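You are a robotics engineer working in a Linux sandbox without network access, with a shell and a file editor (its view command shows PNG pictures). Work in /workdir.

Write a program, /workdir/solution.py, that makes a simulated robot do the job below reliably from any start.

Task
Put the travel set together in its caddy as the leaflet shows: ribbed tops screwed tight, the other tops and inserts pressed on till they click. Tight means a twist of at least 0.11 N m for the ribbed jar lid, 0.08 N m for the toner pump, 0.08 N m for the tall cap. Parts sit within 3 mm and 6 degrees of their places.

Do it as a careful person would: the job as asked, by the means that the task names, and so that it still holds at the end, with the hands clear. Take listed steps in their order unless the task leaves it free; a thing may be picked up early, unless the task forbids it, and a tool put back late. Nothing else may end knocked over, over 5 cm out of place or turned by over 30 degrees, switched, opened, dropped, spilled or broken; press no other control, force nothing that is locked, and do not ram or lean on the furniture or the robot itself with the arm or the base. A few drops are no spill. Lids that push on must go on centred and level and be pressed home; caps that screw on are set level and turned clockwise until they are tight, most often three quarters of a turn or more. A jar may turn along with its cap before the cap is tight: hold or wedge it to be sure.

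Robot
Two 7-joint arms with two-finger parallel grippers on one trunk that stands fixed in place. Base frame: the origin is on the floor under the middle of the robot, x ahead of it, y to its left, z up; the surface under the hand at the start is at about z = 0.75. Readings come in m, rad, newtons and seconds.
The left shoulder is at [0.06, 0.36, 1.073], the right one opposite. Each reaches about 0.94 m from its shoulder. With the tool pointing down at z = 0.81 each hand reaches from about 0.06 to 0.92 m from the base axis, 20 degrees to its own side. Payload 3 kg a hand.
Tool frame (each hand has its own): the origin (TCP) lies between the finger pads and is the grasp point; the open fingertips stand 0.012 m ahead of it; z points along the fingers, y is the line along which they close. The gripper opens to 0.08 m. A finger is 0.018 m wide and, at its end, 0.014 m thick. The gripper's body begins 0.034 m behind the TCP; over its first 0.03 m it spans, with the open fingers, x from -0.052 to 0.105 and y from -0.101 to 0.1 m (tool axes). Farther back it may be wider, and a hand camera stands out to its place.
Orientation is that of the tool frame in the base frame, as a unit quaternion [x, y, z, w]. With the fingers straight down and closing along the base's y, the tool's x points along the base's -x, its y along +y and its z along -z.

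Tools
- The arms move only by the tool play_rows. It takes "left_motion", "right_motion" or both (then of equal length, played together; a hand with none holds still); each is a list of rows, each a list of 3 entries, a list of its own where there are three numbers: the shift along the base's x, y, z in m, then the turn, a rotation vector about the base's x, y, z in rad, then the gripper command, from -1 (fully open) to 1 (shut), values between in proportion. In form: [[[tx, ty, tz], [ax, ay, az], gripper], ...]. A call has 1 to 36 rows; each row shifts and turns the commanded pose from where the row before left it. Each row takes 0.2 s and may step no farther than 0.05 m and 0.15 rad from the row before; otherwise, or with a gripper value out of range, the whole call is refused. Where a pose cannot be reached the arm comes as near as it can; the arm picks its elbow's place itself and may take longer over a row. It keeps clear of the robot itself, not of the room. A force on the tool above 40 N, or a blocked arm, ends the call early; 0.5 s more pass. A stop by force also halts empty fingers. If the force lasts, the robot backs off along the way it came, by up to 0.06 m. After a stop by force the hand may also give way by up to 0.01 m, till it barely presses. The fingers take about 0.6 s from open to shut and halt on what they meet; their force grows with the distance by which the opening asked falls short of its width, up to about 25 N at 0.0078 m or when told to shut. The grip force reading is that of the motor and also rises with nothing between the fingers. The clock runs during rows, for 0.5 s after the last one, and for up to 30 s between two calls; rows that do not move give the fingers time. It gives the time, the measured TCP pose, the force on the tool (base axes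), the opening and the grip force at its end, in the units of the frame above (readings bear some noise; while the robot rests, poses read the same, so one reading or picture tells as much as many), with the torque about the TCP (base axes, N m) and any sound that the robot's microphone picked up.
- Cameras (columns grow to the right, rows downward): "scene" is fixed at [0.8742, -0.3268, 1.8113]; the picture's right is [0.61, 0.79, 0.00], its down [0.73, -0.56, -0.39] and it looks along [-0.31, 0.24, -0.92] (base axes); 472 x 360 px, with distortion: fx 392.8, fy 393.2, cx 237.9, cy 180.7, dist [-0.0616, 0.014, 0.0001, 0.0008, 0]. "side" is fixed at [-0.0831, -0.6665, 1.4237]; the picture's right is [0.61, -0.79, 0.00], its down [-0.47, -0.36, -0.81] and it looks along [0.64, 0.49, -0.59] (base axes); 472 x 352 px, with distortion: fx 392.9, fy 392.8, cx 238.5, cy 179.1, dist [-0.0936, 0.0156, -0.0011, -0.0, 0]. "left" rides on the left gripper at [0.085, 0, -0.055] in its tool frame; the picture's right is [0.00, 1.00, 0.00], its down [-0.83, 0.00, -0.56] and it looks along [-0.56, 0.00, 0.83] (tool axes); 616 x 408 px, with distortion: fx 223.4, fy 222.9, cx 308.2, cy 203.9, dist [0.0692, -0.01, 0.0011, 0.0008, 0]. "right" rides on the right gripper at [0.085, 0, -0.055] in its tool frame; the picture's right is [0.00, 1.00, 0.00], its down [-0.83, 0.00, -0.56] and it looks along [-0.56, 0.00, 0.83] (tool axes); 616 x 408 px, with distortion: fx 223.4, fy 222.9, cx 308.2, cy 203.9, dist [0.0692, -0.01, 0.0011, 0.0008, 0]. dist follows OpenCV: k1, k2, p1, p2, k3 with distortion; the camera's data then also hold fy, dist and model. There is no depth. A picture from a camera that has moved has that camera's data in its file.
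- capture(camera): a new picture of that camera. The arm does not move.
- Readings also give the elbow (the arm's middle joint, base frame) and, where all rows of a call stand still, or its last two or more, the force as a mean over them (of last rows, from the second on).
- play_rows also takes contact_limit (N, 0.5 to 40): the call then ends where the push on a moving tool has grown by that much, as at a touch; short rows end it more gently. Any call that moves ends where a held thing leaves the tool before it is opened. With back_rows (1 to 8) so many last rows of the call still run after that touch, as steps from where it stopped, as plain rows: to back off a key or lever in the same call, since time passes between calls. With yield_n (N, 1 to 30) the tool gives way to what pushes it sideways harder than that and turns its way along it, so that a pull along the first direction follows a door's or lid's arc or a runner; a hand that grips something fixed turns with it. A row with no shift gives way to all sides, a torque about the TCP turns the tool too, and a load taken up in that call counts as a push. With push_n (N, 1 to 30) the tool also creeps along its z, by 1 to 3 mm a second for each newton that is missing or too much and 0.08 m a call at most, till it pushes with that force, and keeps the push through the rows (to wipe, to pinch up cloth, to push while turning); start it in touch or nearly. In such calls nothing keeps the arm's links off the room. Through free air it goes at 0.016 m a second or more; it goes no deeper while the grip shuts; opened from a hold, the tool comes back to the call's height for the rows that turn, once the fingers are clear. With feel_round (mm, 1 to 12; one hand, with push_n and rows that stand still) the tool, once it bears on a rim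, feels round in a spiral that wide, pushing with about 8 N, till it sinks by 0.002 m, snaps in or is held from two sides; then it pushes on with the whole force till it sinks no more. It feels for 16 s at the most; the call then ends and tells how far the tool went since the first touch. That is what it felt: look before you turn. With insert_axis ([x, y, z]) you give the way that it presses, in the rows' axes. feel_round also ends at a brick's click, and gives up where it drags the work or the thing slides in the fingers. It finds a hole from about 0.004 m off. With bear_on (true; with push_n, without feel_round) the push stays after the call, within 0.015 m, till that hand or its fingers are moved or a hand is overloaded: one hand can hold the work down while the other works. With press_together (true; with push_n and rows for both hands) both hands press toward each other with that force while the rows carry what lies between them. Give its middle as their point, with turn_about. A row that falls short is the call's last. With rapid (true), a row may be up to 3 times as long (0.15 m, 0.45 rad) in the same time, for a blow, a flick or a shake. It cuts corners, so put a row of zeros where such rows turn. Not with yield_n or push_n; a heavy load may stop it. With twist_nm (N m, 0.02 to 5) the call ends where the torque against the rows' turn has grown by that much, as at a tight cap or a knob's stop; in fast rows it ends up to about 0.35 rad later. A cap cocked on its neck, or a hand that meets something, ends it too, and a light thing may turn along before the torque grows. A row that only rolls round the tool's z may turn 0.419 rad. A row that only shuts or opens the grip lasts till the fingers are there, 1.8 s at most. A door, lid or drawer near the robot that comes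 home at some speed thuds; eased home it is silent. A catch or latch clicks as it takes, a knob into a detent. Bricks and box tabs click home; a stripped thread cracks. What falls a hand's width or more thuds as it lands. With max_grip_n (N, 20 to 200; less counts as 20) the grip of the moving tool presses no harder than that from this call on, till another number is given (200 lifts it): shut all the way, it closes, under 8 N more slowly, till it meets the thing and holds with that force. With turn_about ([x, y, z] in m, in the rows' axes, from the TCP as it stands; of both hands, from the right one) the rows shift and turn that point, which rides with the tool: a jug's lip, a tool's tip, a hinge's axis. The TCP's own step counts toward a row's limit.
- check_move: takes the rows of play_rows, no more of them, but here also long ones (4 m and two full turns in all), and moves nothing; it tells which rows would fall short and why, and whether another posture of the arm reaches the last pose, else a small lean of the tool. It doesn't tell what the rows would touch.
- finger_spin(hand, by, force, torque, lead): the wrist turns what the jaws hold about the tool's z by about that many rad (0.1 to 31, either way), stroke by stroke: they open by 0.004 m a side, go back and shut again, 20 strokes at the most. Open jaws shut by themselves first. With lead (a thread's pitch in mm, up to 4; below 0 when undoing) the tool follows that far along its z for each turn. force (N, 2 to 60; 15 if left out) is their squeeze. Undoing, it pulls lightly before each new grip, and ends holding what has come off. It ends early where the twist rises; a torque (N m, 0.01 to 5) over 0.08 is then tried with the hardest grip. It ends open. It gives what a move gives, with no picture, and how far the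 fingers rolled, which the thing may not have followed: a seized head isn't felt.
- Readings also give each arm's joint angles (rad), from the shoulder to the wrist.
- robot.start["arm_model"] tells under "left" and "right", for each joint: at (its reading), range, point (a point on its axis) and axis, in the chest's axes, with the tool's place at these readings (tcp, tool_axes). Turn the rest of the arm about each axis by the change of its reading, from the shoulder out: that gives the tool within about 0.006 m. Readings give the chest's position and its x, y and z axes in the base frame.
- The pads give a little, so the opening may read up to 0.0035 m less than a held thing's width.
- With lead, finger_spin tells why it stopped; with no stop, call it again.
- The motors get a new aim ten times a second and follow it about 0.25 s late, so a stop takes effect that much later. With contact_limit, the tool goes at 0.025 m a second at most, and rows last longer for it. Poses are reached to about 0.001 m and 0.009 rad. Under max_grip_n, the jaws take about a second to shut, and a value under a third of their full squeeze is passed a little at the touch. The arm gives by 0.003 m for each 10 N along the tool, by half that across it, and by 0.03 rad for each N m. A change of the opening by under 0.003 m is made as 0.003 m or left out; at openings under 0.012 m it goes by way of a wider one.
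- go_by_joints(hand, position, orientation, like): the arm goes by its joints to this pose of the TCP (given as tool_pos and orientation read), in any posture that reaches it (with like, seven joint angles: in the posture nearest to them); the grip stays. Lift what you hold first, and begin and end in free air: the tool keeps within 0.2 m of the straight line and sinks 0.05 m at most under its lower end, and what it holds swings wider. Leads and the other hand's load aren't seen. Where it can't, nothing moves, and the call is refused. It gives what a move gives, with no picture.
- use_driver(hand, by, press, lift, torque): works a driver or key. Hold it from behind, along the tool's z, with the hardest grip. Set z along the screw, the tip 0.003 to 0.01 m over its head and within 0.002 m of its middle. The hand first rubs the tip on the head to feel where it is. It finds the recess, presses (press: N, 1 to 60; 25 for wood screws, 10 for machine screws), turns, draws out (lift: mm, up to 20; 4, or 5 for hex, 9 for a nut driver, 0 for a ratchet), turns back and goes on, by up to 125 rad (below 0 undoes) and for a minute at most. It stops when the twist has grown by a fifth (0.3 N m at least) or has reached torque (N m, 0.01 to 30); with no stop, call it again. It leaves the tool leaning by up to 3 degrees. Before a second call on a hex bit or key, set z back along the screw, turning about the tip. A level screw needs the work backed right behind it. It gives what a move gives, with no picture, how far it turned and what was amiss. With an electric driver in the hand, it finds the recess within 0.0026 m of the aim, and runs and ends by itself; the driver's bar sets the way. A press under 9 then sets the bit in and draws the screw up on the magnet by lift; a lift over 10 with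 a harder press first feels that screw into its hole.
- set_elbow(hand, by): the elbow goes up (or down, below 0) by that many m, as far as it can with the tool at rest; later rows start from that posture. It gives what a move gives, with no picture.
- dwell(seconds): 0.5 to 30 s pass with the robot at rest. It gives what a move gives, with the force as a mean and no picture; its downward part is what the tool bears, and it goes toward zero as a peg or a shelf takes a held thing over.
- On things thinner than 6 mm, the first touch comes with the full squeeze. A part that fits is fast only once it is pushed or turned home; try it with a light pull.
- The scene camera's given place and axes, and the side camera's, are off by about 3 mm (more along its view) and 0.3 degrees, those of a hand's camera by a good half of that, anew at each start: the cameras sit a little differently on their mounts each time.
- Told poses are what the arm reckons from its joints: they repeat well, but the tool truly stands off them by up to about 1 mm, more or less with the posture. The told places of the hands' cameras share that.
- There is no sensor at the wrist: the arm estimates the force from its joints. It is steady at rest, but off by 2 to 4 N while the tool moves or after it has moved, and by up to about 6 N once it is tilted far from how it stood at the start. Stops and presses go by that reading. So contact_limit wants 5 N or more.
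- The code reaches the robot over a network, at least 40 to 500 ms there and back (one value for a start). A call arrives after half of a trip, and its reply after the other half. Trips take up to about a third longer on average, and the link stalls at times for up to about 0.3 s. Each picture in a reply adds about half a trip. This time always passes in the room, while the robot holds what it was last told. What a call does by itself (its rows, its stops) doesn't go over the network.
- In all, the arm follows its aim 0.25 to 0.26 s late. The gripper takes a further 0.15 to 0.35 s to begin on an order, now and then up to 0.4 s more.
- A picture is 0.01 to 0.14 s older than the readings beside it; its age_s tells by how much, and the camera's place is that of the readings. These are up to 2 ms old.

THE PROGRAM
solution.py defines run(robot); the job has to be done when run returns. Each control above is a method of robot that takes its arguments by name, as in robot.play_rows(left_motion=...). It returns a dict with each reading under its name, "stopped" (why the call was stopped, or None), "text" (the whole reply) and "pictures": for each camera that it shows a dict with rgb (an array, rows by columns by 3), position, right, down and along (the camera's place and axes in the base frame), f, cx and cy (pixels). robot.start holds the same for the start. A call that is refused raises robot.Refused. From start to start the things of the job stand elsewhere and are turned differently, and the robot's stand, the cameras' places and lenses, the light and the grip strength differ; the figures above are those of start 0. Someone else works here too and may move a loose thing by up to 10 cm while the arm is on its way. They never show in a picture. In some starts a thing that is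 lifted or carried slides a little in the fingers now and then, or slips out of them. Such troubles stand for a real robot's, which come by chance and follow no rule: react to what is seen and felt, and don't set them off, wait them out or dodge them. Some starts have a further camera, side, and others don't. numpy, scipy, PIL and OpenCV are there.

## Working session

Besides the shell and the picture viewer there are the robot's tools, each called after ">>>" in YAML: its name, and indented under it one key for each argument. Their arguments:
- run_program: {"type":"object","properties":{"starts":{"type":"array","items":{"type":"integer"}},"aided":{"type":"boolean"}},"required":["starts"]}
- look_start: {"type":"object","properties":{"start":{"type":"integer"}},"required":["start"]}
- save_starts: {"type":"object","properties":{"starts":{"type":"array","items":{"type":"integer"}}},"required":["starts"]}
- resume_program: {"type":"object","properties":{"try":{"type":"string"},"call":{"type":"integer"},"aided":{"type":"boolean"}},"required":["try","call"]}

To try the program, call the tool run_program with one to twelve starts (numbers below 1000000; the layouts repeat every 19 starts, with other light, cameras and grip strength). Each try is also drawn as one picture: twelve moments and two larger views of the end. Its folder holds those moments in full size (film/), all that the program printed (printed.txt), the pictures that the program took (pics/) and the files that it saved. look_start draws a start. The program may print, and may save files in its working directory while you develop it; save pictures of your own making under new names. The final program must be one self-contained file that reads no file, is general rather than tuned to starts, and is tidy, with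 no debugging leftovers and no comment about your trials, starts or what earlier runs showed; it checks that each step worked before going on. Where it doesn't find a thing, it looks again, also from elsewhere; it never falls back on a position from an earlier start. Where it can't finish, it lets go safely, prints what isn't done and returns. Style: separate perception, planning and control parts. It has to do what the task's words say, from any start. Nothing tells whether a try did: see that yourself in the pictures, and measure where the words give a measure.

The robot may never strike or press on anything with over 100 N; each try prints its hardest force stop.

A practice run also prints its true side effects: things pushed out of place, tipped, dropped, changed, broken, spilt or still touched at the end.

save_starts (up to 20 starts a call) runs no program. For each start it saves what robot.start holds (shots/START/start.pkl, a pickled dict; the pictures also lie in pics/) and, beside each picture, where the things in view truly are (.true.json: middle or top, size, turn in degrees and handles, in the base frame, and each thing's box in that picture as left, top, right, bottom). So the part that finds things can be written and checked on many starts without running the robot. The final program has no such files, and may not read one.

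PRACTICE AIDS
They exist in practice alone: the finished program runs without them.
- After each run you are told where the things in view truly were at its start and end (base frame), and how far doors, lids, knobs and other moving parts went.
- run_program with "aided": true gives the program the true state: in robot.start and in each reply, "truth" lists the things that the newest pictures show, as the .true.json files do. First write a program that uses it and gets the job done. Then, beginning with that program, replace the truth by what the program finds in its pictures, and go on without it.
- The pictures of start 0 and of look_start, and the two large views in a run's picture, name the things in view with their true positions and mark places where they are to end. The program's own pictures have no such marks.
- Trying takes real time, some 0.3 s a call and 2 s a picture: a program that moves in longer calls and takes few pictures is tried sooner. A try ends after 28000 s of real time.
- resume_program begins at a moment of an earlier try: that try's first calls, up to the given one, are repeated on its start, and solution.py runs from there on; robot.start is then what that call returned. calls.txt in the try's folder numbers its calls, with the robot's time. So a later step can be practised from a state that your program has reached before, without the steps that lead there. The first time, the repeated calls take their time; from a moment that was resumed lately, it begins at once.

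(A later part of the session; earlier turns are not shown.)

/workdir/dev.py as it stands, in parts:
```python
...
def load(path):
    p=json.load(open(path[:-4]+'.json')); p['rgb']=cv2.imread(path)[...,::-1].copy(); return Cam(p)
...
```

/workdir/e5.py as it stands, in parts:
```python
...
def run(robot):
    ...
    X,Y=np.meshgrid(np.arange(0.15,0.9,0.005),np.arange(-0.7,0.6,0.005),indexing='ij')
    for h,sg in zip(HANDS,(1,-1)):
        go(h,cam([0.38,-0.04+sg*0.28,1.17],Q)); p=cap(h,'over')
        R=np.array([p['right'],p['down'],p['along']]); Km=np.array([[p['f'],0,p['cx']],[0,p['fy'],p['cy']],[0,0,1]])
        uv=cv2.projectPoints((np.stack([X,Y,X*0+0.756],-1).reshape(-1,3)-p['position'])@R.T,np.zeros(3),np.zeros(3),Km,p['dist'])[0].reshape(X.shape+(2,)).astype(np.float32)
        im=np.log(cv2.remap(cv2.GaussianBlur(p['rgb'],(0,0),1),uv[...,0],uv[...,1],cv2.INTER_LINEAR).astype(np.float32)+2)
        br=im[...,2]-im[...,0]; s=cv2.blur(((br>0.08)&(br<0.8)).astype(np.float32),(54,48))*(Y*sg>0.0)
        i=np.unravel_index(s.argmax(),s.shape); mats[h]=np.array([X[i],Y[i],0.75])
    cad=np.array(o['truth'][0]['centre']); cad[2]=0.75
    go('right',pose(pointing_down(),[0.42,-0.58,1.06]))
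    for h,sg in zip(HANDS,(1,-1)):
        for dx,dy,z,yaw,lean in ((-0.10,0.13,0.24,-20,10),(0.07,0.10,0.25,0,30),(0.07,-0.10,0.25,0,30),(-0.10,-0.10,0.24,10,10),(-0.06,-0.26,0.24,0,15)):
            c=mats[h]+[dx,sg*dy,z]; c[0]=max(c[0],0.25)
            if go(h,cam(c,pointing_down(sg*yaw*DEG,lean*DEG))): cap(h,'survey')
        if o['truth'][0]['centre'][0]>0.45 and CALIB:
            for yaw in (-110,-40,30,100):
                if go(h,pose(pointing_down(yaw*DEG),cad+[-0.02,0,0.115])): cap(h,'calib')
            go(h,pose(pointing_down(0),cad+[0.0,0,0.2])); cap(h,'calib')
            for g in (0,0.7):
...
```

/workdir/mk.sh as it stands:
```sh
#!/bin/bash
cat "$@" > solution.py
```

>>> run_program:
  starts: [0,1,2,3,4,5,6,7,8,9,10,11]
  aided: true

```text
start 0: the program ran to its end; ended at 92 s after 56 calls; force stops 0; side effects: none; picture: runs/006_start0/film.png
truly, at the start (base frame, m): travel caddy middle [0.58, -0.167, 0.762], turned -92.0 degrees; square jar middle [0.566, -0.008, 0.776], turned -147.0 degrees; cream refill middle [0.573, 0.151, 0.779], turned 156.0 degrees; toner bottle middle [0.656, -0.01, 0.798], turned 145.0 degrees; lip balm middle [0.586, 0.09, 0.781], turned -67.0 degrees; roller bottle middle [0.461, 0.131, 0.788], turned -28.0 degrees; roller ball middle [0.608, -0.314, 0.766], turned -21.0 degrees; talc shaker middle [0.531, -0.339, 0.789], turned 40.0 degrees; brush handle middle [0.602, -0.412, 0.783], turned 142.0 degrees; ribbed jar lid middle [0.436, 0.009, 0.767], turned -159.0 degrees; toner pump middle [0.505, 0.216, 0.769], turned 147.0 degrees; pump button middle [0.439, 0.189, 0.763], turned 26.0 degrees; narrow cover middle [0.701, 0.3, 0.762], turned -89.0 degrees; balm cap middle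 [0.549, 0.272, 0.76], turned 1.0 degrees; ball holder middle [0.474, 0.074, 0.766], turned 3.0 degrees; tall cap middle [0.457, -0.315, 0.772], turned -173.0 degrees
truly, at the end (base frame, m): travel caddy middle [0.58, -0.167, 0.762], turned -92.0 degrees; square jar middle [0.566, -0.008, 0.776], turned -147.0 degrees; cream refill middle [0.573, 0.151, 0.779], turned 156.0 degrees; toner bottle middle [0.656, -0.01, 0.798], turned 145.0 degrees; lip balm middle [0.586, 0.09, 0.781], turned -67.0 degrees; roller bottle middle [0.461, 0.131, 0.788], turned -28.0 degrees; roller ball middle [0.608, -0.314, 0.766], turned -21.0 degrees; talc shaker middle [0.531, -0.339, 0.789], turned 40.0 degrees; brush handle middle [0.602, -0.412, 0.783], turned 142.0 degrees; ribbed jar lid middle [0.436, 0.009, 0.767], turned -159.0 degrees; toner pump middle [0.505, 0.216, 0.769], turned 147.0 degrees; pump button middle [0.439, 0.189, 0.763], turned 26.0 degrees; narrow cover middle [0.701, 0.3, 0.762], turned -89.0 degrees; balm cap middle [0.549, 0.272, 0.76], turned 1.0 degrees; ball holder middle [0.474, 0.074, 0.766], turned 3.0 degrees; tall cap middle [0.457, -0.315, 0.772], turned -173.0 degrees
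refused it found no way there; nothing moved

start 1: the program ran to its end; ended at 87 s after 53 calls; force stops 0; side effects: none; picture: runs/006_start1/film.png
truly, at the start (base frame, m): travel caddy middle [0.501, -0.047, 0.762], turned 22.0 degrees; square jar middle [0.483, 0.141, 0.776], turned 77.0 degrees; cream refill middle [0.472, 0.224, 0.779], turned 63.0 degrees; toner bottle middle [0.586, 0.091, 0.798], turned 170.0 degrees; lip balm middle [0.547, 0.257, 0.781], turned -90.0 degrees; roller bottle middle [0.583, 0.2, 0.788], turned -90.0 degrees; roller ball middle [0.558, -0.379, 0.766], turned -8.0 degrees; talc shaker middle [0.467, -0.221, 0.789], turned 56.0 degrees; brush handle middle [0.471, -0.4, 0.783], turned 49.0 degrees; ribbed jar lid middle [0.415, 0.123, 0.767], turned -90.0 degrees; toner pump middle [0.649, 0.242, 0.763], turned -5.0 degrees; pump button middle [0.397, 0.244, 0.763], turned -65.0 degrees; narrow cover middle [0.441, 0.311, 0.768], turned 35.0 degrees; balm cap middle [0.382, 0.308, 0.767], turned -80.0 degrees; ball holder middle [0.531, 0.206, 0.766], turned -36.0 degrees; tall cap middle [0.573, -0.312, 0.774], turned 7.0 degrees
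truly, at the end (base frame, m): travel caddy middle [0.501, -0.047, 0.762], turned 22.0 degrees; square jar middle [0.483, 0.141, 0.776], turned 77.0 degrees; cream refill middle [0.472, 0.224, 0.779], turned 63.0 degrees; toner bottle middle [0.586, 0.091, 0.798], turned 170.0 degrees; lip balm middle [0.547, 0.257, 0.781], turned -90.0 degrees; roller bottle middle [0.583, 0.2, 0.788], turned -90.0 degrees; roller ball middle [0.558, -0.379, 0.766], turned -8.0 degrees; talc shaker middle [0.467, -0.221, 0.789], turned 56.0 degrees; brush handle middle [0.471, -0.4, 0.783], turned 49.0 degrees; ribbed jar lid middle [0.415, 0.123, 0.767], turned -90.0 degrees; toner pump middle [0.649, 0.242, 0.763], turned -5.0 degrees; pump button middle [0.397, 0.244, 0.763], turned -65.0 degrees; narrow cover middle [0.441, 0.311, 0.768], turned 35.0 degrees; balm cap middle [0.382, 0.308, 0.767], turned -80.0 degrees; ball holder middle [0.531, 0.206, 0.766], turned -36.0 degrees; tall cap middle [0.573, -0.312, 0.774], turned 7.0 degrees
no ik [0.75611216 0.29       0.9098686 ]
no ik [0.75611216 0.09       0.9098686 ]

start 2: the program ran to its end; ended at 95 s after 57 calls; force stops 0; side effects: none; picture: runs/006_start2/film.png
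truly, at the start (base frame, m): travel caddy middle [0.557, -0.102, 0.762], turned -93.0 degrees; square jar middle [0.514, 0.055, 0.776], turned -175.0 degrees; cream refill middle [0.389, 0.123, 0.779], turned -168.0 degrees; toner bottle middle [0.602, 0.198, 0.798], turned 93.0 degrees; lip balm middle [0.576, 0.09, 0.781], turned -180.0 degrees; roller bottle middle [0.543, 0.182, 0.788], turned 123.0 degrees; roller ball middle [0.479, -0.325, 0.766], turned -46.0 degrees; talc shaker middle [0.599, -0.318, 0.789], turned 16.0 degrees; brush handle middle [0.397, -0.435, 0.783], turned 161.0 degrees; ribbed jar lid middle [0.411, 0.03, 0.767], turned -155.0 degrees; toner pump middle [0.524, 0.292, 0.769], turned -59.0 degrees; pump button middle [0.438, 0.214, 0.763], turned 90.0 degrees; narrow cover middle [0.443, 0.269, 0.768], turned -59.0 degrees; balm cap middle [0.387, 0.281, 0.767], turned 30.0 degrees; ball holder middle [0.434, 0.172, 0.766], turned -23.0 degrees; tall cap middle [0.47, -0.382, 0.774], turned 142.0 degrees
truly, at the end (base frame, m): travel caddy middle [0.557, -0.102, 0.762], turned -93.0 degrees; square jar middle [0.514, 0.055, 0.776], turned -175.0 degrees; cream refill middle [0.389, 0.123, 0.779], turned -168.0 degrees; toner bottle middle [0.602, 0.198, 0.798], turned 93.0 degrees; lip balm middle [0.576, 0.09, 0.781], turned -180.0 degrees; roller bottle middle [0.543, 0.182, 0.788], turned 123.0 degrees; roller ball middle [0.479, -0.325, 0.766], turned -46.0 degrees; talc shaker middle [0.599, -0.318, 0.789], turned 16.0 degrees; brush handle middle [0.397, -0.435, 0.783], turned 161.0 degrees; ribbed jar lid middle [0.411, 0.03, 0.767], turned -155.0 degrees; toner pump middle [0.524, 0.292, 0.769], turned -59.0 degrees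; pump button middle [0.438, 0.214, 0.763], turned 90.0 degrees; narrow cover middle [0.443, 0.269, 0.768], turned -59.0 degrees; balm cap middle [0.387, 0.281, 0.767], turned 30.0 degrees; ball holder middle [0.434, 0.172, 0.766], turned -23.0 degrees; tall cap middle [0.47, -0.382, 0.774], turned 142.0 degrees

start 3: the program ran to its end; ended at 87 s after 57 calls; force stops 0; side effects: none; picture: runs/006_start3/film.png
truly, at the start (base frame, m): travel caddy middle [0.49, -0.116, 0.762], turned 117.0 degrees; square jar middle [0.484, 0.093, 0.776], turned 155.0 degrees; cream refill middle [0.435, 0.169, 0.779], turned 167.0 degrees; toner bottle middle [0.609, 0.207, 0.798], turned 175.0 degrees; lip balm middle [0.503, 0.194, 0.781], turned -37.0 degrees; roller bottle middle [0.583, 0.15, 0.788], turned -90.0 degrees; roller ball middle [0.46, -0.269, 0.766], turned 12.0 degrees; talc shaker middle [0.577, -0.288, 0.789], turned 24.0 degrees; brush handle middle [0.544, -0.358, 0.783], turned 49.0 degrees; ribbed jar lid middle [0.415, 0.073, 0.767], turned -90.0 degrees; toner pump middle [0.526, 0.269, 0.769], turned 20.0 degrees; pump button middle [0.41, 0.21, 0.763], turned -90.0 degrees; narrow cover middle [0.637, 0.089, 0.764], turned -99.0 degrees; balm cap middle [0.483, 0.286, 0.767], turned 89.0 degrees; ball holder middle [0.563, 0.099, 0.766], turned 82.0 degrees; tall cap middle [0.395, -0.427, 0.774], turned -29.0 degrees
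truly, at the end (base frame, m): travel caddy middle [0.49, -0.116, 0.762], turned 117.0 degrees; square jar middle [0.484, 0.093, 0.776], turned 155.0 degrees; cream refill middle [0.435, 0.169, 0.779], turned 167.0 degrees; toner bottle middle [0.609, 0.207, 0.798], turned 175.0 degrees; lip balm middle [0.503, 0.194, 0.781], turned -37.0 degrees; roller bottle middle [0.583, 0.15, 0.788], turned -90.0 degrees; roller ball middle [0.46, -0.269, 0.766], turned 12.0 degrees; talc shaker middle [0.577, -0.288, 0.789], turned 24.0 degrees; brush handle middle [0.544, -0.358, 0.783], turned 49.0 degrees; ribbed jar lid middle [0.415, 0.073, 0.767], turned -90.0 degrees; toner pump middle [0.526, 0.269, 0.769], turned 20.0 degrees; pump button middle [0.41, 0.21, 0.763], turned -90.0 degrees; narrow cover middle [0.637, 0.089, 0.764], turned -99.0 degrees; balm cap middle [0.483, 0.286, 0.767], turned 89.0 degrees; ball holder middle [0.563, 0.099, 0.766], turned 82.0 degrees; tall cap middle [0.395, -0.427, 0.774], turned -29.0 degrees

start 4: the program ran to its end; ended at 81 s after 57 calls; force stops 0; side effects: none; picture: runs/006_start4/film.png
truly, at the start (base frame, m): travel caddy middle [0.627, -0.022, 0.762], turned -91.0 degrees; square jar middle [0.578, 0.125, 0.776], turned -84.0 degrees; cream refill middle [0.615, 0.306, 0.779], turned 85.0 degrees; toner bottle middle [0.674, 0.101, 0.786], turned -92.0 degrees; lip balm middle [0.639, 0.26, 0.781], turned 169.0 degrees; roller bottle middle [0.712, 0.245, 0.788], turned 110.0 degrees; roller ball middle [0.529, -0.298, 0.766], turned 88.0 degrees; talc shaker middle [0.699, -0.232, 0.789], turned -173.0 degrees; brush handle middle [0.529, -0.147, 0.762], turned 54.0 degrees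; ribbed jar lid middle [0.531, 0.227, 0.767], turned 96.0 degrees; toner pump middle [0.721, 0.356, 0.769], turned 132.0 degrees; pump button middle [0.543, 0.281, 0.763], turned -176.0 degrees; narrow cover middle [0.506, 0.393, 0.768], turned -102.0 degrees; balm cap middle [0.622, 0.385, 0.767], turned 154.0 degrees; ball holder middle [0.566, 0.338, 0.766], turned 179.0 degrees; tall cap middle [0.493, -0.166, 0.773], turned -143.0 degrees
truly, at the end (base frame, m): travel caddy middle [0.627, -0.022, 0.762], turned -91.0 degrees; square jar middle [0.578, 0.125, 0.776], turned -84.0 degrees; cream refill middle [0.615, 0.306, 0.779], turned 85.0 degrees; toner bottle middle [0.674, 0.101, 0.786], turned -92.0 degrees; lip balm middle [0.639, 0.26, 0.781], turned 169.0 degrees; roller bottle middle [0.712, 0.245, 0.788], turned 110.0 degrees; roller ball middle [0.529, -0.298, 0.766], turned 88.0 degrees; talc shaker middle [0.699, -0.232, 0.789], turned -173.0 degrees; brush handle middle [0.529, -0.147, 0.762], turned 54.0 degrees; ribbed jar lid middle [0.531, 0.227, 0.767], turned 96.0 degrees; toner pump middle [0.721, 0.356, 0.769], turned 132.0 degrees; pump button middle [0.543, 0.281, 0.763], turned -176.0 degrees; narrow cover middle [0.506, 0.393, 0.768], turned -102.0 degrees; balm cap middle [0.622, 0.385, 0.767], turned 154.0 degrees; ball holder middle [0.566, 0.338, 0.766], turned 179.0 degrees; tall cap middle [0.493, -0.166, 0.773], turned -143.0 degrees

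start 5: the program ran to its end; ended at 78 s after 55 calls; force stops 0; side effects: none; picture: runs/006_start5/film.png
truly, at the start (base frame, m): travel caddy middle [0.603, -0.186, 0.762], turned -73.0 degrees; square jar middle [0.607, 0.009, 0.776], turned 76.0 degrees; cream refill middle [0.547, 0.092, 0.779], turned -168.0 degrees; toner bottle middle [0.709, 0.067, 0.798], turned 163.0 degrees; lip balm middle [0.694, 0.17, 0.781], turned 88.0 degrees; roller bottle middle [0.585, 0.178, 0.788], turned -37.0 degrees; roller ball middle [0.529, -0.341, 0.766], turned 145.0 degrees; talc shaker middle [0.497, -0.413, 0.789], turned -120.0 degrees; brush handle middle [0.55, -0.499, 0.783], turned -163.0 degrees; ribbed jar lid middle [0.515, 0.023, 0.767], turned -90.0 degrees; toner pump middle [0.714, 0.22, 0.769], turned 78.0 degrees; pump button middle [0.649, 0.159, 0.763], turned -59.0 degrees; narrow cover middle [0.477, 0.202, 0.768], turned 75.0 degrees; balm cap middle [0.665, 0.248, 0.767], turned 151.0 degrees; ball holder middle [0.595, 0.1, 0.766], turned -90.0 degrees; tall cap middle [0.687, -0.493, 0.774], turned -108.0 degrees
truly, at the end (base frame, m): travel caddy middle [0.603, -0.186, 0.762], turned -73.0 degrees; square jar middle [0.607, 0.009, 0.776], turned 76.0 degrees; cream refill middle [0.547, 0.092, 0.779], turned -168.0 degrees; toner bottle middle [0.709, 0.067, 0.798], turned 163.0 degrees; lip balm middle [0.694, 0.17, 0.781], turned 88.0 degrees; roller bottle middle [0.585, 0.178, 0.788], turned -37.0 degrees; roller ball middle [0.529, -0.341, 0.766], turned 145.0 degrees; talc shaker middle [0.497, -0.413, 0.789], turned -120.0 degrees; brush handle middle [0.55, -0.499, 0.783], turned -163.0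 degrees; ribbed jar lid middle [0.515, 0.023, 0.767], turned -90.0 degrees; toner pump middle [0.714, 0.22, 0.769], turned 78.0 degrees; pump button middle [0.649, 0.159, 0.763], turned -59.0 degrees; narrow cover middle [0.477, 0.202, 0.768], turned 75.0 degrees; balm cap middle [0.665, 0.248, 0.767], turned 151.0 degrees; ball holder middle [0.595, 0.1, 0.766], turned -90.0 degrees; tall cap middle [0.687, -0.493, 0.774], turned -108.0 degrees
no ik [0.71611216 0.015      0.9098686 ]

start 6: the program ran to its end; ended at 71 s after 49 calls; force stops 0; side effects: none; picture: runs/006_start6/film.png
truly, at the start (base frame, m): travel caddy middle [0.494, -0.01, 0.762], turned -83.0 degrees; square jar middle [0.5, 0.215, 0.776], turned -8.0 degrees; cream refill middle [0.502, 0.151, 0.779], turned 23.0 degrees; toner bottle middle [0.575, 0.19, 0.798], turned -92.0 degrees; lip balm middle [0.568, 0.331, 0.781], turned -17.0 degrees; roller bottle middle [0.562, 0.242, 0.788], turned 97.0 degrees; roller ball middle [0.53, -0.352, 0.766], turned -17.0 degrees; talc shaker middle [0.549, -0.13, 0.783], turned 12.0 degrees; brush handle middle [0.609, -0.154, 0.777], turned 173.0 degrees; ribbed jar lid middle [0.403, 0.162, 0.767], turned -152.0 degrees; toner pump middle [0.501, 0.422, 0.763], turned -55.0 degrees; pump button middle [0.609, 0.322, 0.763], turned 116.0 degrees; narrow cover middle [0.636, 0.387, 0.763], turned 85.0 degrees; balm cap middle [0.619, 0.121, 0.761], turned -131.0 degrees; ball holder middle [0.514, 0.318, 0.766], turned 77.0 degrees; tall cap middle [0.392, -0.194, 0.774], turned -52.0 degrees
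truly, at the end (base frame, m): travel caddy middle [0.494, -0.01, 0.762], turned -83.0 degrees; square jar middle [0.5, 0.215, 0.776], turned -8.0 degrees; cream refill middle [0.502, 0.151, 0.779], turned 23.0 degrees; toner bottle middle [0.575, 0.19, 0.798], turned -92.0 degrees; lip balm middle [0.568, 0.331, 0.781], turned -17.0 degrees; roller bottle middle [0.562, 0.242, 0.788], turned 97.0 degrees; roller ball middle [0.53, -0.352, 0.766], turned -17.0 degrees; talc shaker middle [0.549, -0.13, 0.783], turned 12.0 degrees; brush handle middle [0.609, -0.154, 0.777], turned 173.0 degrees; ribbed jar lid middle [0.403, 0.162, 0.767], turned -152.0 degrees; toner pump middle [0.501, 0.422, 0.763], turned -55.0 degrees; pump button middle [0.609, 0.322, 0.763], turned 116.0 degrees; narrow cover middle [0.636, 0.387, 0.763], turned 85.0 degrees; balm cap middle [0.619, 0.121, 0.761], turned -131.0 degrees; ball holder middle [0.514, 0.318, 0.766], turned 77.0 degrees; tall cap middle [0.392, -0.194, 0.774], turned -52.0 degrees
no ik [0.76111216 0.38       0.9098686 ]
no ik [0.76111216 0.18       0.9098686 ]
no ik [ 0.77611216 -0.74        0.9098686 ]
no ik [ 0.77611216 -0.54        0.9098686 ]

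start 7: the program ran to its end; ended at 105 s after 57 calls; force stops 0; side effects: none; picture: runs/006_start7/film.png
truly, at the start (base frame, m): travel caddy middle [0.562, -0.118, 0.762], turned -134.0 degrees; square jar middle [0.451, 0.206, 0.776], turned 111.0 degrees; cream refill middle [0.443, 0.138, 0.779], turned -91.0 degrees; toner bottle middle [0.615, 0.064, 0.798], turned -91.0 degrees; lip balm middle [0.539, 0.188, 0.781], turned -157.0 degrees; roller bottle middle [0.646, 0.155, 0.788], turned 8.0 degrees; roller ball middle [0.589, -0.316, 0.766], turned 60.0 degrees; talc shaker middle [0.657, -0.347, 0.789], turned 73.0 degrees; brush handle middle [0.6, -0.371, 0.783], turned 104.0 degrees; ribbed jar lid middle [0.513, 0.061, 0.767], turned 121.0 degrees; toner pump middle [0.65, 0.325, 0.763], turned 85.0 degrees; pump button middle [0.564, 0.226, 0.763], turned 123.0 degrees; narrow cover middle [0.418, 0.304, 0.766], turned -66.0 degrees; balm cap middle [0.506, 0.281, 0.767], turned 59.0 degrees; ball holder middle [0.559, 0.134, 0.766], turned 168.0 degrees; tall cap middle [0.523, -0.375, 0.774], turned 39.0 degrees
truly, at the end (base frame, m): travel caddy middle [0.562, -0.118, 0.762], turned -134.0 degrees; square jar middle [0.451, 0.206, 0.776], turned 111.0 degrees; cream refill middle [0.443, 0.138, 0.779], turned -91.0 degrees; toner bottle middle [0.615, 0.064, 0.798], turned -91.0 degrees; lip balm middle [0.539, 0.188, 0.781], turned -157.0 degrees; roller bottle middle [0.646, 0.155, 0.788], turned 8.0 degrees; roller ball middle [0.589, -0.316, 0.766], turned 60.0 degrees; talc shaker middle [0.657, -0.347, 0.789], turned 73.0 degrees; brush handle middle [0.6, -0.371, 0.783], turned 104.0 degrees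; ribbed jar lid middle [0.513, 0.061, 0.767], turned 121.0 degrees; toner pump middle [0.65, 0.325, 0.763], turned 85.0 degrees; pump button middle [0.564, 0.226, 0.763], turned 123.0 degrees; narrow cover middle [0.418, 0.304, 0.766], turned -66.0 degrees; balm cap middle [0.506, 0.281, 0.767], turned 59.0 degrees; ball holder middle [0.559, 0.134, 0.766], turned 168.0 degrees; tall cap middle [0.523, -0.375, 0.774], turned 39.0 degrees

start 8: the program ran to its end; ended at 94 s after 55 calls; force stops 0; side effects: none; picture: runs/006_start8/film.png
truly, at the start (base frame, m): travel caddy middle [0.548, -0.129, 0.762], turned -91.0 degrees; square jar middle [0.487, 0.053, 0.776], turned 111.0 degrees; cream refill middle [0.398, 0.17, 0.779], turned -158.0 degrees; toner bottle middle [0.567, 0.085, 0.798], turned -88.0 degrees; lip balm middle [0.548, 0.194, 0.781], turned 152.0 degrees; roller bottle middle [0.466, 0.167, 0.788], turned 113.0 degrees; roller ball middle [0.473, -0.304, 0.766], turned -14.0 degrees; talc shaker middle [0.459, -0.455, 0.789], turned 121.0 degrees; brush handle middle [0.517, -0.272, 0.783], turned 107.0 degrees; ribbed jar lid middle [0.4, 0.079, 0.767], turned -88.0 degrees; toner pump middle [0.569, 0.328, 0.763], turned 71.0 degrees; pump button middle [0.407, 0.224, 0.763], turned -143.0 degrees; narrow cover middle [0.424, 0.329, 0.763], turned 2.0 degrees; balm cap middle [0.512, 0.272, 0.767], turned 44.0 degrees; ball holder middle [0.565, 0.015, 0.76], turned -6.0 degrees; tall cap middle [0.535, -0.353, 0.774], turned 82.0 degrees
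truly, at the end (base frame, m): travel caddy middle [0.548, -0.129, 0.762], turned -91.0 degrees; square jar middle [0.487, 0.053, 0.776], turned 111.0 degrees; cream refill middle [0.398, 0.17, 0.779], turned -158.0 degrees; toner bottle middle [0.567, 0.085, 0.798], turned -88.0 degrees; lip balm middle [0.548, 0.194, 0.781], turned 152.0 degrees; roller bottle middle [0.466, 0.167, 0.788], turned 113.0 degrees; roller ball middle [0.473, -0.304, 0.766], turned -14.0 degrees; talc shaker middle [0.459, -0.455, 0.789], turned 121.0 degrees; brush handle middle [0.517, -0.272, 0.783], turned 107.0 degrees; ribbed jar lid middle [0.4, 0.079, 0.767], turned -88.0 degrees; toner pump middle [0.569, 0.328, 0.763], turned 71.0 degrees; pump button middle [0.407, 0.224, 0.763], turned -143.0 degrees; narrow cover middle [0.424, 0.329, 0.763], turned 2.0 degrees; balm cap middle [0.512, 0.272, 0.767], turned 44.0 degrees; ball holder middle [0.565, 0.015, 0.76], turned -6.0 degrees; tall cap middle [0.535, -0.353, 0.774], turned 82.0 degrees
no ik [ 0.72111216 -0.76        0.9098686 ]

start 9: the program ran to its end; ended at 77 s after 57 calls; force stops 0; side effects: none; picture: runs/006_start9/film.png
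truly, at the start (base frame, m): travel caddy middle [0.553, -0.082, 0.762], turned -100.0 degrees; square jar middle [0.565, 0.183, 0.776], turned 176.0 degrees; cream refill middle [0.544, 0.097, 0.779], turned 144.0 degrees; toner bottle middle [0.641, 0.284, 0.798], turned -77.0 degrees; lip balm middle [0.528, 0.266, 0.781], turned -116.0 degrees; roller bottle middle [0.704, 0.247, 0.768], turned -87.0 degrees; roller ball middle [0.509, -0.23, 0.766], turned 162.0 degrees; talc shaker middle [0.531, -0.287, 0.789], turned -141.0 degrees; brush handle middle [0.607, -0.396, 0.783], turned -87.0 degrees; ribbed jar lid middle [0.435, 0.088, 0.766], turned 96.0 degrees; toner pump middle [0.59, 0.339, 0.769], turned -95.0 degrees; pump button middle [0.577, 0.265, 0.763], turned -3.0 degrees; narrow cover middle [0.414, 0.322, 0.766], turned 166.0 degrees; balm cap middle [0.492, 0.335, 0.767], turned -50.0 degrees; ball holder middle [0.455, 0.256, 0.766], turned -73.0 degrees; tall cap middle [0.436, -0.277, 0.774], turned -63.0 degrees
truly, at the end (base frame, m): travel caddy middle [0.553, -0.082, 0.762], turned -100.0 degrees; square jar middle [0.565, 0.183, 0.776], turned 176.0 degrees; cream refill middle [0.544, 0.097, 0.779], turned 144.0 degrees; toner bottle middle [0.641, 0.284, 0.798], turned -77.0 degrees; lip balm middle [0.528, 0.266, 0.781], turned -116.0 degrees; roller bottle middle [0.704, 0.247, 0.768], turned -87.0 degrees; roller ball middle [0.509, -0.23, 0.766], turned 162.0 degrees; talc shaker middle [0.531, -0.287, 0.789], turned -141.0 degrees; brush handle middle [0.607, -0.396, 0.783], turned -87.0 degrees; ribbed jar lid middle [0.435, 0.088, 0.766], turned 96.0 degrees; toner pump middle [0.59, 0.339, 0.769], turned -95.0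 degrees; pump button middle [0.577, 0.265, 0.763], turned -3.0 degrees; narrow cover middle [0.414, 0.322, 0.766], turned 166.0 degrees; balm cap middle [0.492, 0.335, 0.767], turned -50.0 degrees; ball holder middle [0.455, 0.256, 0.766], turned -73.0 degrees; tall cap middle [0.436, -0.277, 0.774], turned -63.0 degrees

start 10: the program ran to its end; ended at 90 s after 57 calls; force stops 0; side effects: none; picture: runs/006_start10/film.png
truly, at the start (base frame, m): travel caddy middle [0.55, -0.071, 0.762], turned -89.0 degrees; square jar middle [0.5, 0.123, 0.776], turned -90.0 degrees; cream refill middle [0.427, 0.213, 0.779], turned -135.0 degrees; toner bottle middle [0.594, 0.086, 0.798], turned 96.0 degrees; lip balm middle [0.529, 0.061, 0.775], turned 39.0 degrees; roller bottle middle [0.58, 0.181, 0.788], turned 33.0 degrees; roller ball middle [0.499, -0.316, 0.766], turned 137.0 degrees; talc shaker middle [0.555, -0.223, 0.789], turned 96.0 degrees; brush handle middle [0.57, -0.404, 0.783], turned -124.0 degrees; ribbed jar lid middle [0.404, 0.115, 0.767], turned -96.0 degrees; toner pump middle [0.616, 0.242, 0.763], turned -174.0 degrees; pump button middle [0.434, 0.275, 0.763], turned 158.0 degrees; narrow cover middle [0.533, 0.311, 0.768], turned 177.0 degrees; balm cap middle [0.414, 0.311, 0.767], turned -86.0 degrees; ball holder middle [0.521, 0.225, 0.766], turned -134.0 degrees; tall cap middle [0.394, -0.201, 0.768], turned -63.0 degrees
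truly, at the end (base frame, m): travel caddy middle [0.55, -0.071, 0.762], turned -89.0 degrees; square jar middle [0.5, 0.123, 0.776], turned -90.0 degrees; cream refill middle [0.427, 0.213, 0.779], turned -135.0 degrees; toner bottle middle [0.594, 0.086, 0.798], turned 96.0 degrees; lip balm middle [0.529, 0.061, 0.775], turned 39.0 degrees; roller bottle middle [0.58, 0.181, 0.788], turned 33.0 degrees; roller ball middle [0.499, -0.316, 0.766], turned 137.0 degrees; talc shaker middle [0.555, -0.223, 0.789], turned 96.0 degrees; brush handle middle [0.57, -0.404, 0.783], turned -124.0 degrees; ribbed jar lid middle [0.404, 0.115, 0.767], turned -96.0 degrees; toner pump middle [0.616, 0.242, 0.763], turned -174.0 degrees; pump button middle [0.434, 0.275, 0.763], turned 158.0 degrees; narrow cover middle [0.533, 0.311, 0.768], turned 177.0 degrees; balm cap middle [0.414, 0.311, 0.767], turned -86.0 degrees; ball holder middle [0.521, 0.225, 0.766], turned -134.0 degrees; tall cap middle [0.394, -0.201, 0.768], turned -63.0 degrees

start 11: the program ran to its end; ended at 72 s after 57 calls; force stops 0; side effects: none; picture: runs/006_start11/film.png
truly, at the start (base frame, m): travel caddy middle [0.582, -0.078, 0.762], turned -90.0 degrees; square jar middle [0.535, 0.075, 0.776], turned -62.0 degrees; cream refill middle [0.634, 0.096, 0.779], turned 66.0 degrees; toner bottle middle [0.483, 0.245, 0.798], turned 11.0 degrees; lip balm middle [0.562, 0.161, 0.781], turned 164.0 degrees; roller bottle middle [0.657, 0.185, 0.788], turned -125.0 degrees; roller ball middle [0.625, -0.344, 0.766], turned -118.0 degrees; talc shaker middle [0.645, -0.275, 0.789], turned -117.0 degrees; brush handle middle [0.572, -0.199, 0.775], turned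 -44.0 degrees; ribbed jar lid middle [0.465, 0.123, 0.767], turned -90.0 degrees; toner pump middle [0.641, 0.343, 0.769], turned 79.0 degrees; pump button middle [0.585, 0.196, 0.763], turned 178.0 degrees; narrow cover middle [0.562, 0.313, 0.768], turned 128.0 degrees; balm cap middle [0.508, 0.371, 0.76], turned -176.0 degrees; ball holder middle [0.566, 0.254, 0.766], turned 170.0 degrees; tall cap middle [0.446, -0.329, 0.774], turned -87.0 degrees
truly, at the end (base frame, m): travel caddy middle [0.582, -0.078, 0.762], turned -90.0 degrees; square jar middle [0.535, 0.075, 0.776], turned -62.0 degrees; cream refill middle [0.634, 0.096, 0.779], turned 66.0 degrees; toner bottle middle [0.483, 0.245, 0.798], turned 11.0 degrees; lip balm middle [0.562, 0.161, 0.781], turned 164.0 degrees; roller bottle middle [0.657, 0.185, 0.788], turned -125.0 degrees; roller ball middle [0.625, -0.344, 0.766], turned -118.0 degrees; talc shaker middle [0.645, -0.275, 0.789], turned -117.0 degrees; brush handle middle [0.572, -0.199, 0.775], turned -44.0 degrees; ribbed jar lid middle [0.465, 0.123, 0.767], turned -90.0 degrees; toner pump middle [0.641, 0.343, 0.769], turned 79.0 degrees; pump button middle [0.585, 0.196, 0.763], turned 178.0 degrees; narrow cover middle [0.562, 0.313, 0.768], turned 128.0 degrees; balm cap middle [0.508, 0.371, 0.76], turned -176.0 degrees; ball holder middle [0.566, 0.254, 0.766], turned 170.0 degrees; tall cap middle [0.446, -0.329, 0.774], turned -87.0 degrees
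```

```bash
cd /workdir
python3 - <<'E'
s=open('e5.py').read()
s=s.replace("    cad=np.array(o['truth'][0]['centre']); cad[2]=0.75\n","    cad=np.array(o['truth'][0]['centre']); cad[2]=0.75\n    P=np.array([t['centre'] for t in o['truth'][1:]]); mats['left']=np.r_[P[P[:,1]>cad[1],:2].mean(0),0.75]; mats['right']=mats['left']-[0,0.56,0]\n")
open('e5.py','w').write(s)
E
(cat e5.py; echo "CALIB=True") > tmp/e.py; ./mk.sh src/a_geometry.py src/d1_kinematics.py tmp/e.py
python3 - <<'E'
import pickle,numpy as np
np.set_printoptions(linewidth=200,suppress=True,precision=2)
log=pickle.load(open('runs/006_start4/log.pkl','rb'))
for e in log[:34]:
    if e[0]=='go':
        _,h,q0,q,T,t,o=e; print(h,'dq',np.abs(q-q0).max().round(2),'dt',round(o['time_s']-t,1),'qerr',np.abs(o[h+'_joint angles']-q).max().round(3),'perr',(1000*(o[h+'_tool_pos']-T[:3,3])).round(1))
print([l for l in o['text'].split('\n') if not l.startswith(('left_','right_','chest','time'))])
for e in log:
    if e[0]=='cap' and e[2]=='calib': print(e[3][e[1]+'_width'],e[3]['time_s'],end='; ')
E
```

```text
left dq 0.61 dt 1.6 qerr 0.045 perr [ 0.1 -0.3 -0. ]
right dq 0.6 dt 1.9 qerr 0.013 perr [ 0.3 -0.3  0.1]
right dq 0.59 dt 1.8 qerr 0.005 perr [ 0.   0.  -0.4]
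left dq 0.58 dt 1.6 qerr 0.014 perr [0.2 0.7 0.3]
left dq 1.14 dt 2.8 qerr 0.034 perr [-0.  -0.4  0.6]
left dq 0.31 dt 1.5 qerr 0.012 perr [ 0.3 -0.5 -0.3]
left dq 1.34 dt 3.0 qerr 0.01 perr [0.1 0.2 0.5]
left dq 0.56 dt 2.7 qerr 0.009 perr [0.3 0.8 0.2]
left dq 1.77 dt 4.1 qerr 0.013 perr [-0.2 -0.2 -0.2]
left dq 1.2 dt 2.6 qerr 0.003 perr [ 0.1 -0.3  0.1]
left dq 1.21 dt 2.6 qerr 0.017 perr [ 0.  -0.1  0.1]
left dq 2.1 dt 5.5 qerr 0.042 perr [-0.1  0.  -0.2]
left dq 2.06 dt 5.3 qerr 0.021 perr [ 0.   0.2 -0.5]
left dq 1.14 dt 3.1 qerr 0.007 perr [ 1.4 -0.5  0.5]
right dq 0.53 dt 1.8 qerr 0.009 perr [-0.1  0.5 -0.1]
right dq 1.1 dt 2.7 qerr 0.019 perr [-0.   0.4 -0.5]
right dq 0.27 dt 1.4 qerr 0.014 perr [-0.3  1.   0. ]
[]
0.0801 21.0; 0.0801 23.6; 0.0801 26.2; 0.0801 31.7; 0.0801 37.0; 0.04 38.4; 0.012 39.7; 0.0801 61.2; 0.0801 63.8; 0.0801 66.4; 0.0801 71.6; 0.0801 74.8; 0.04 76.2; 0.012 77.5; 
```

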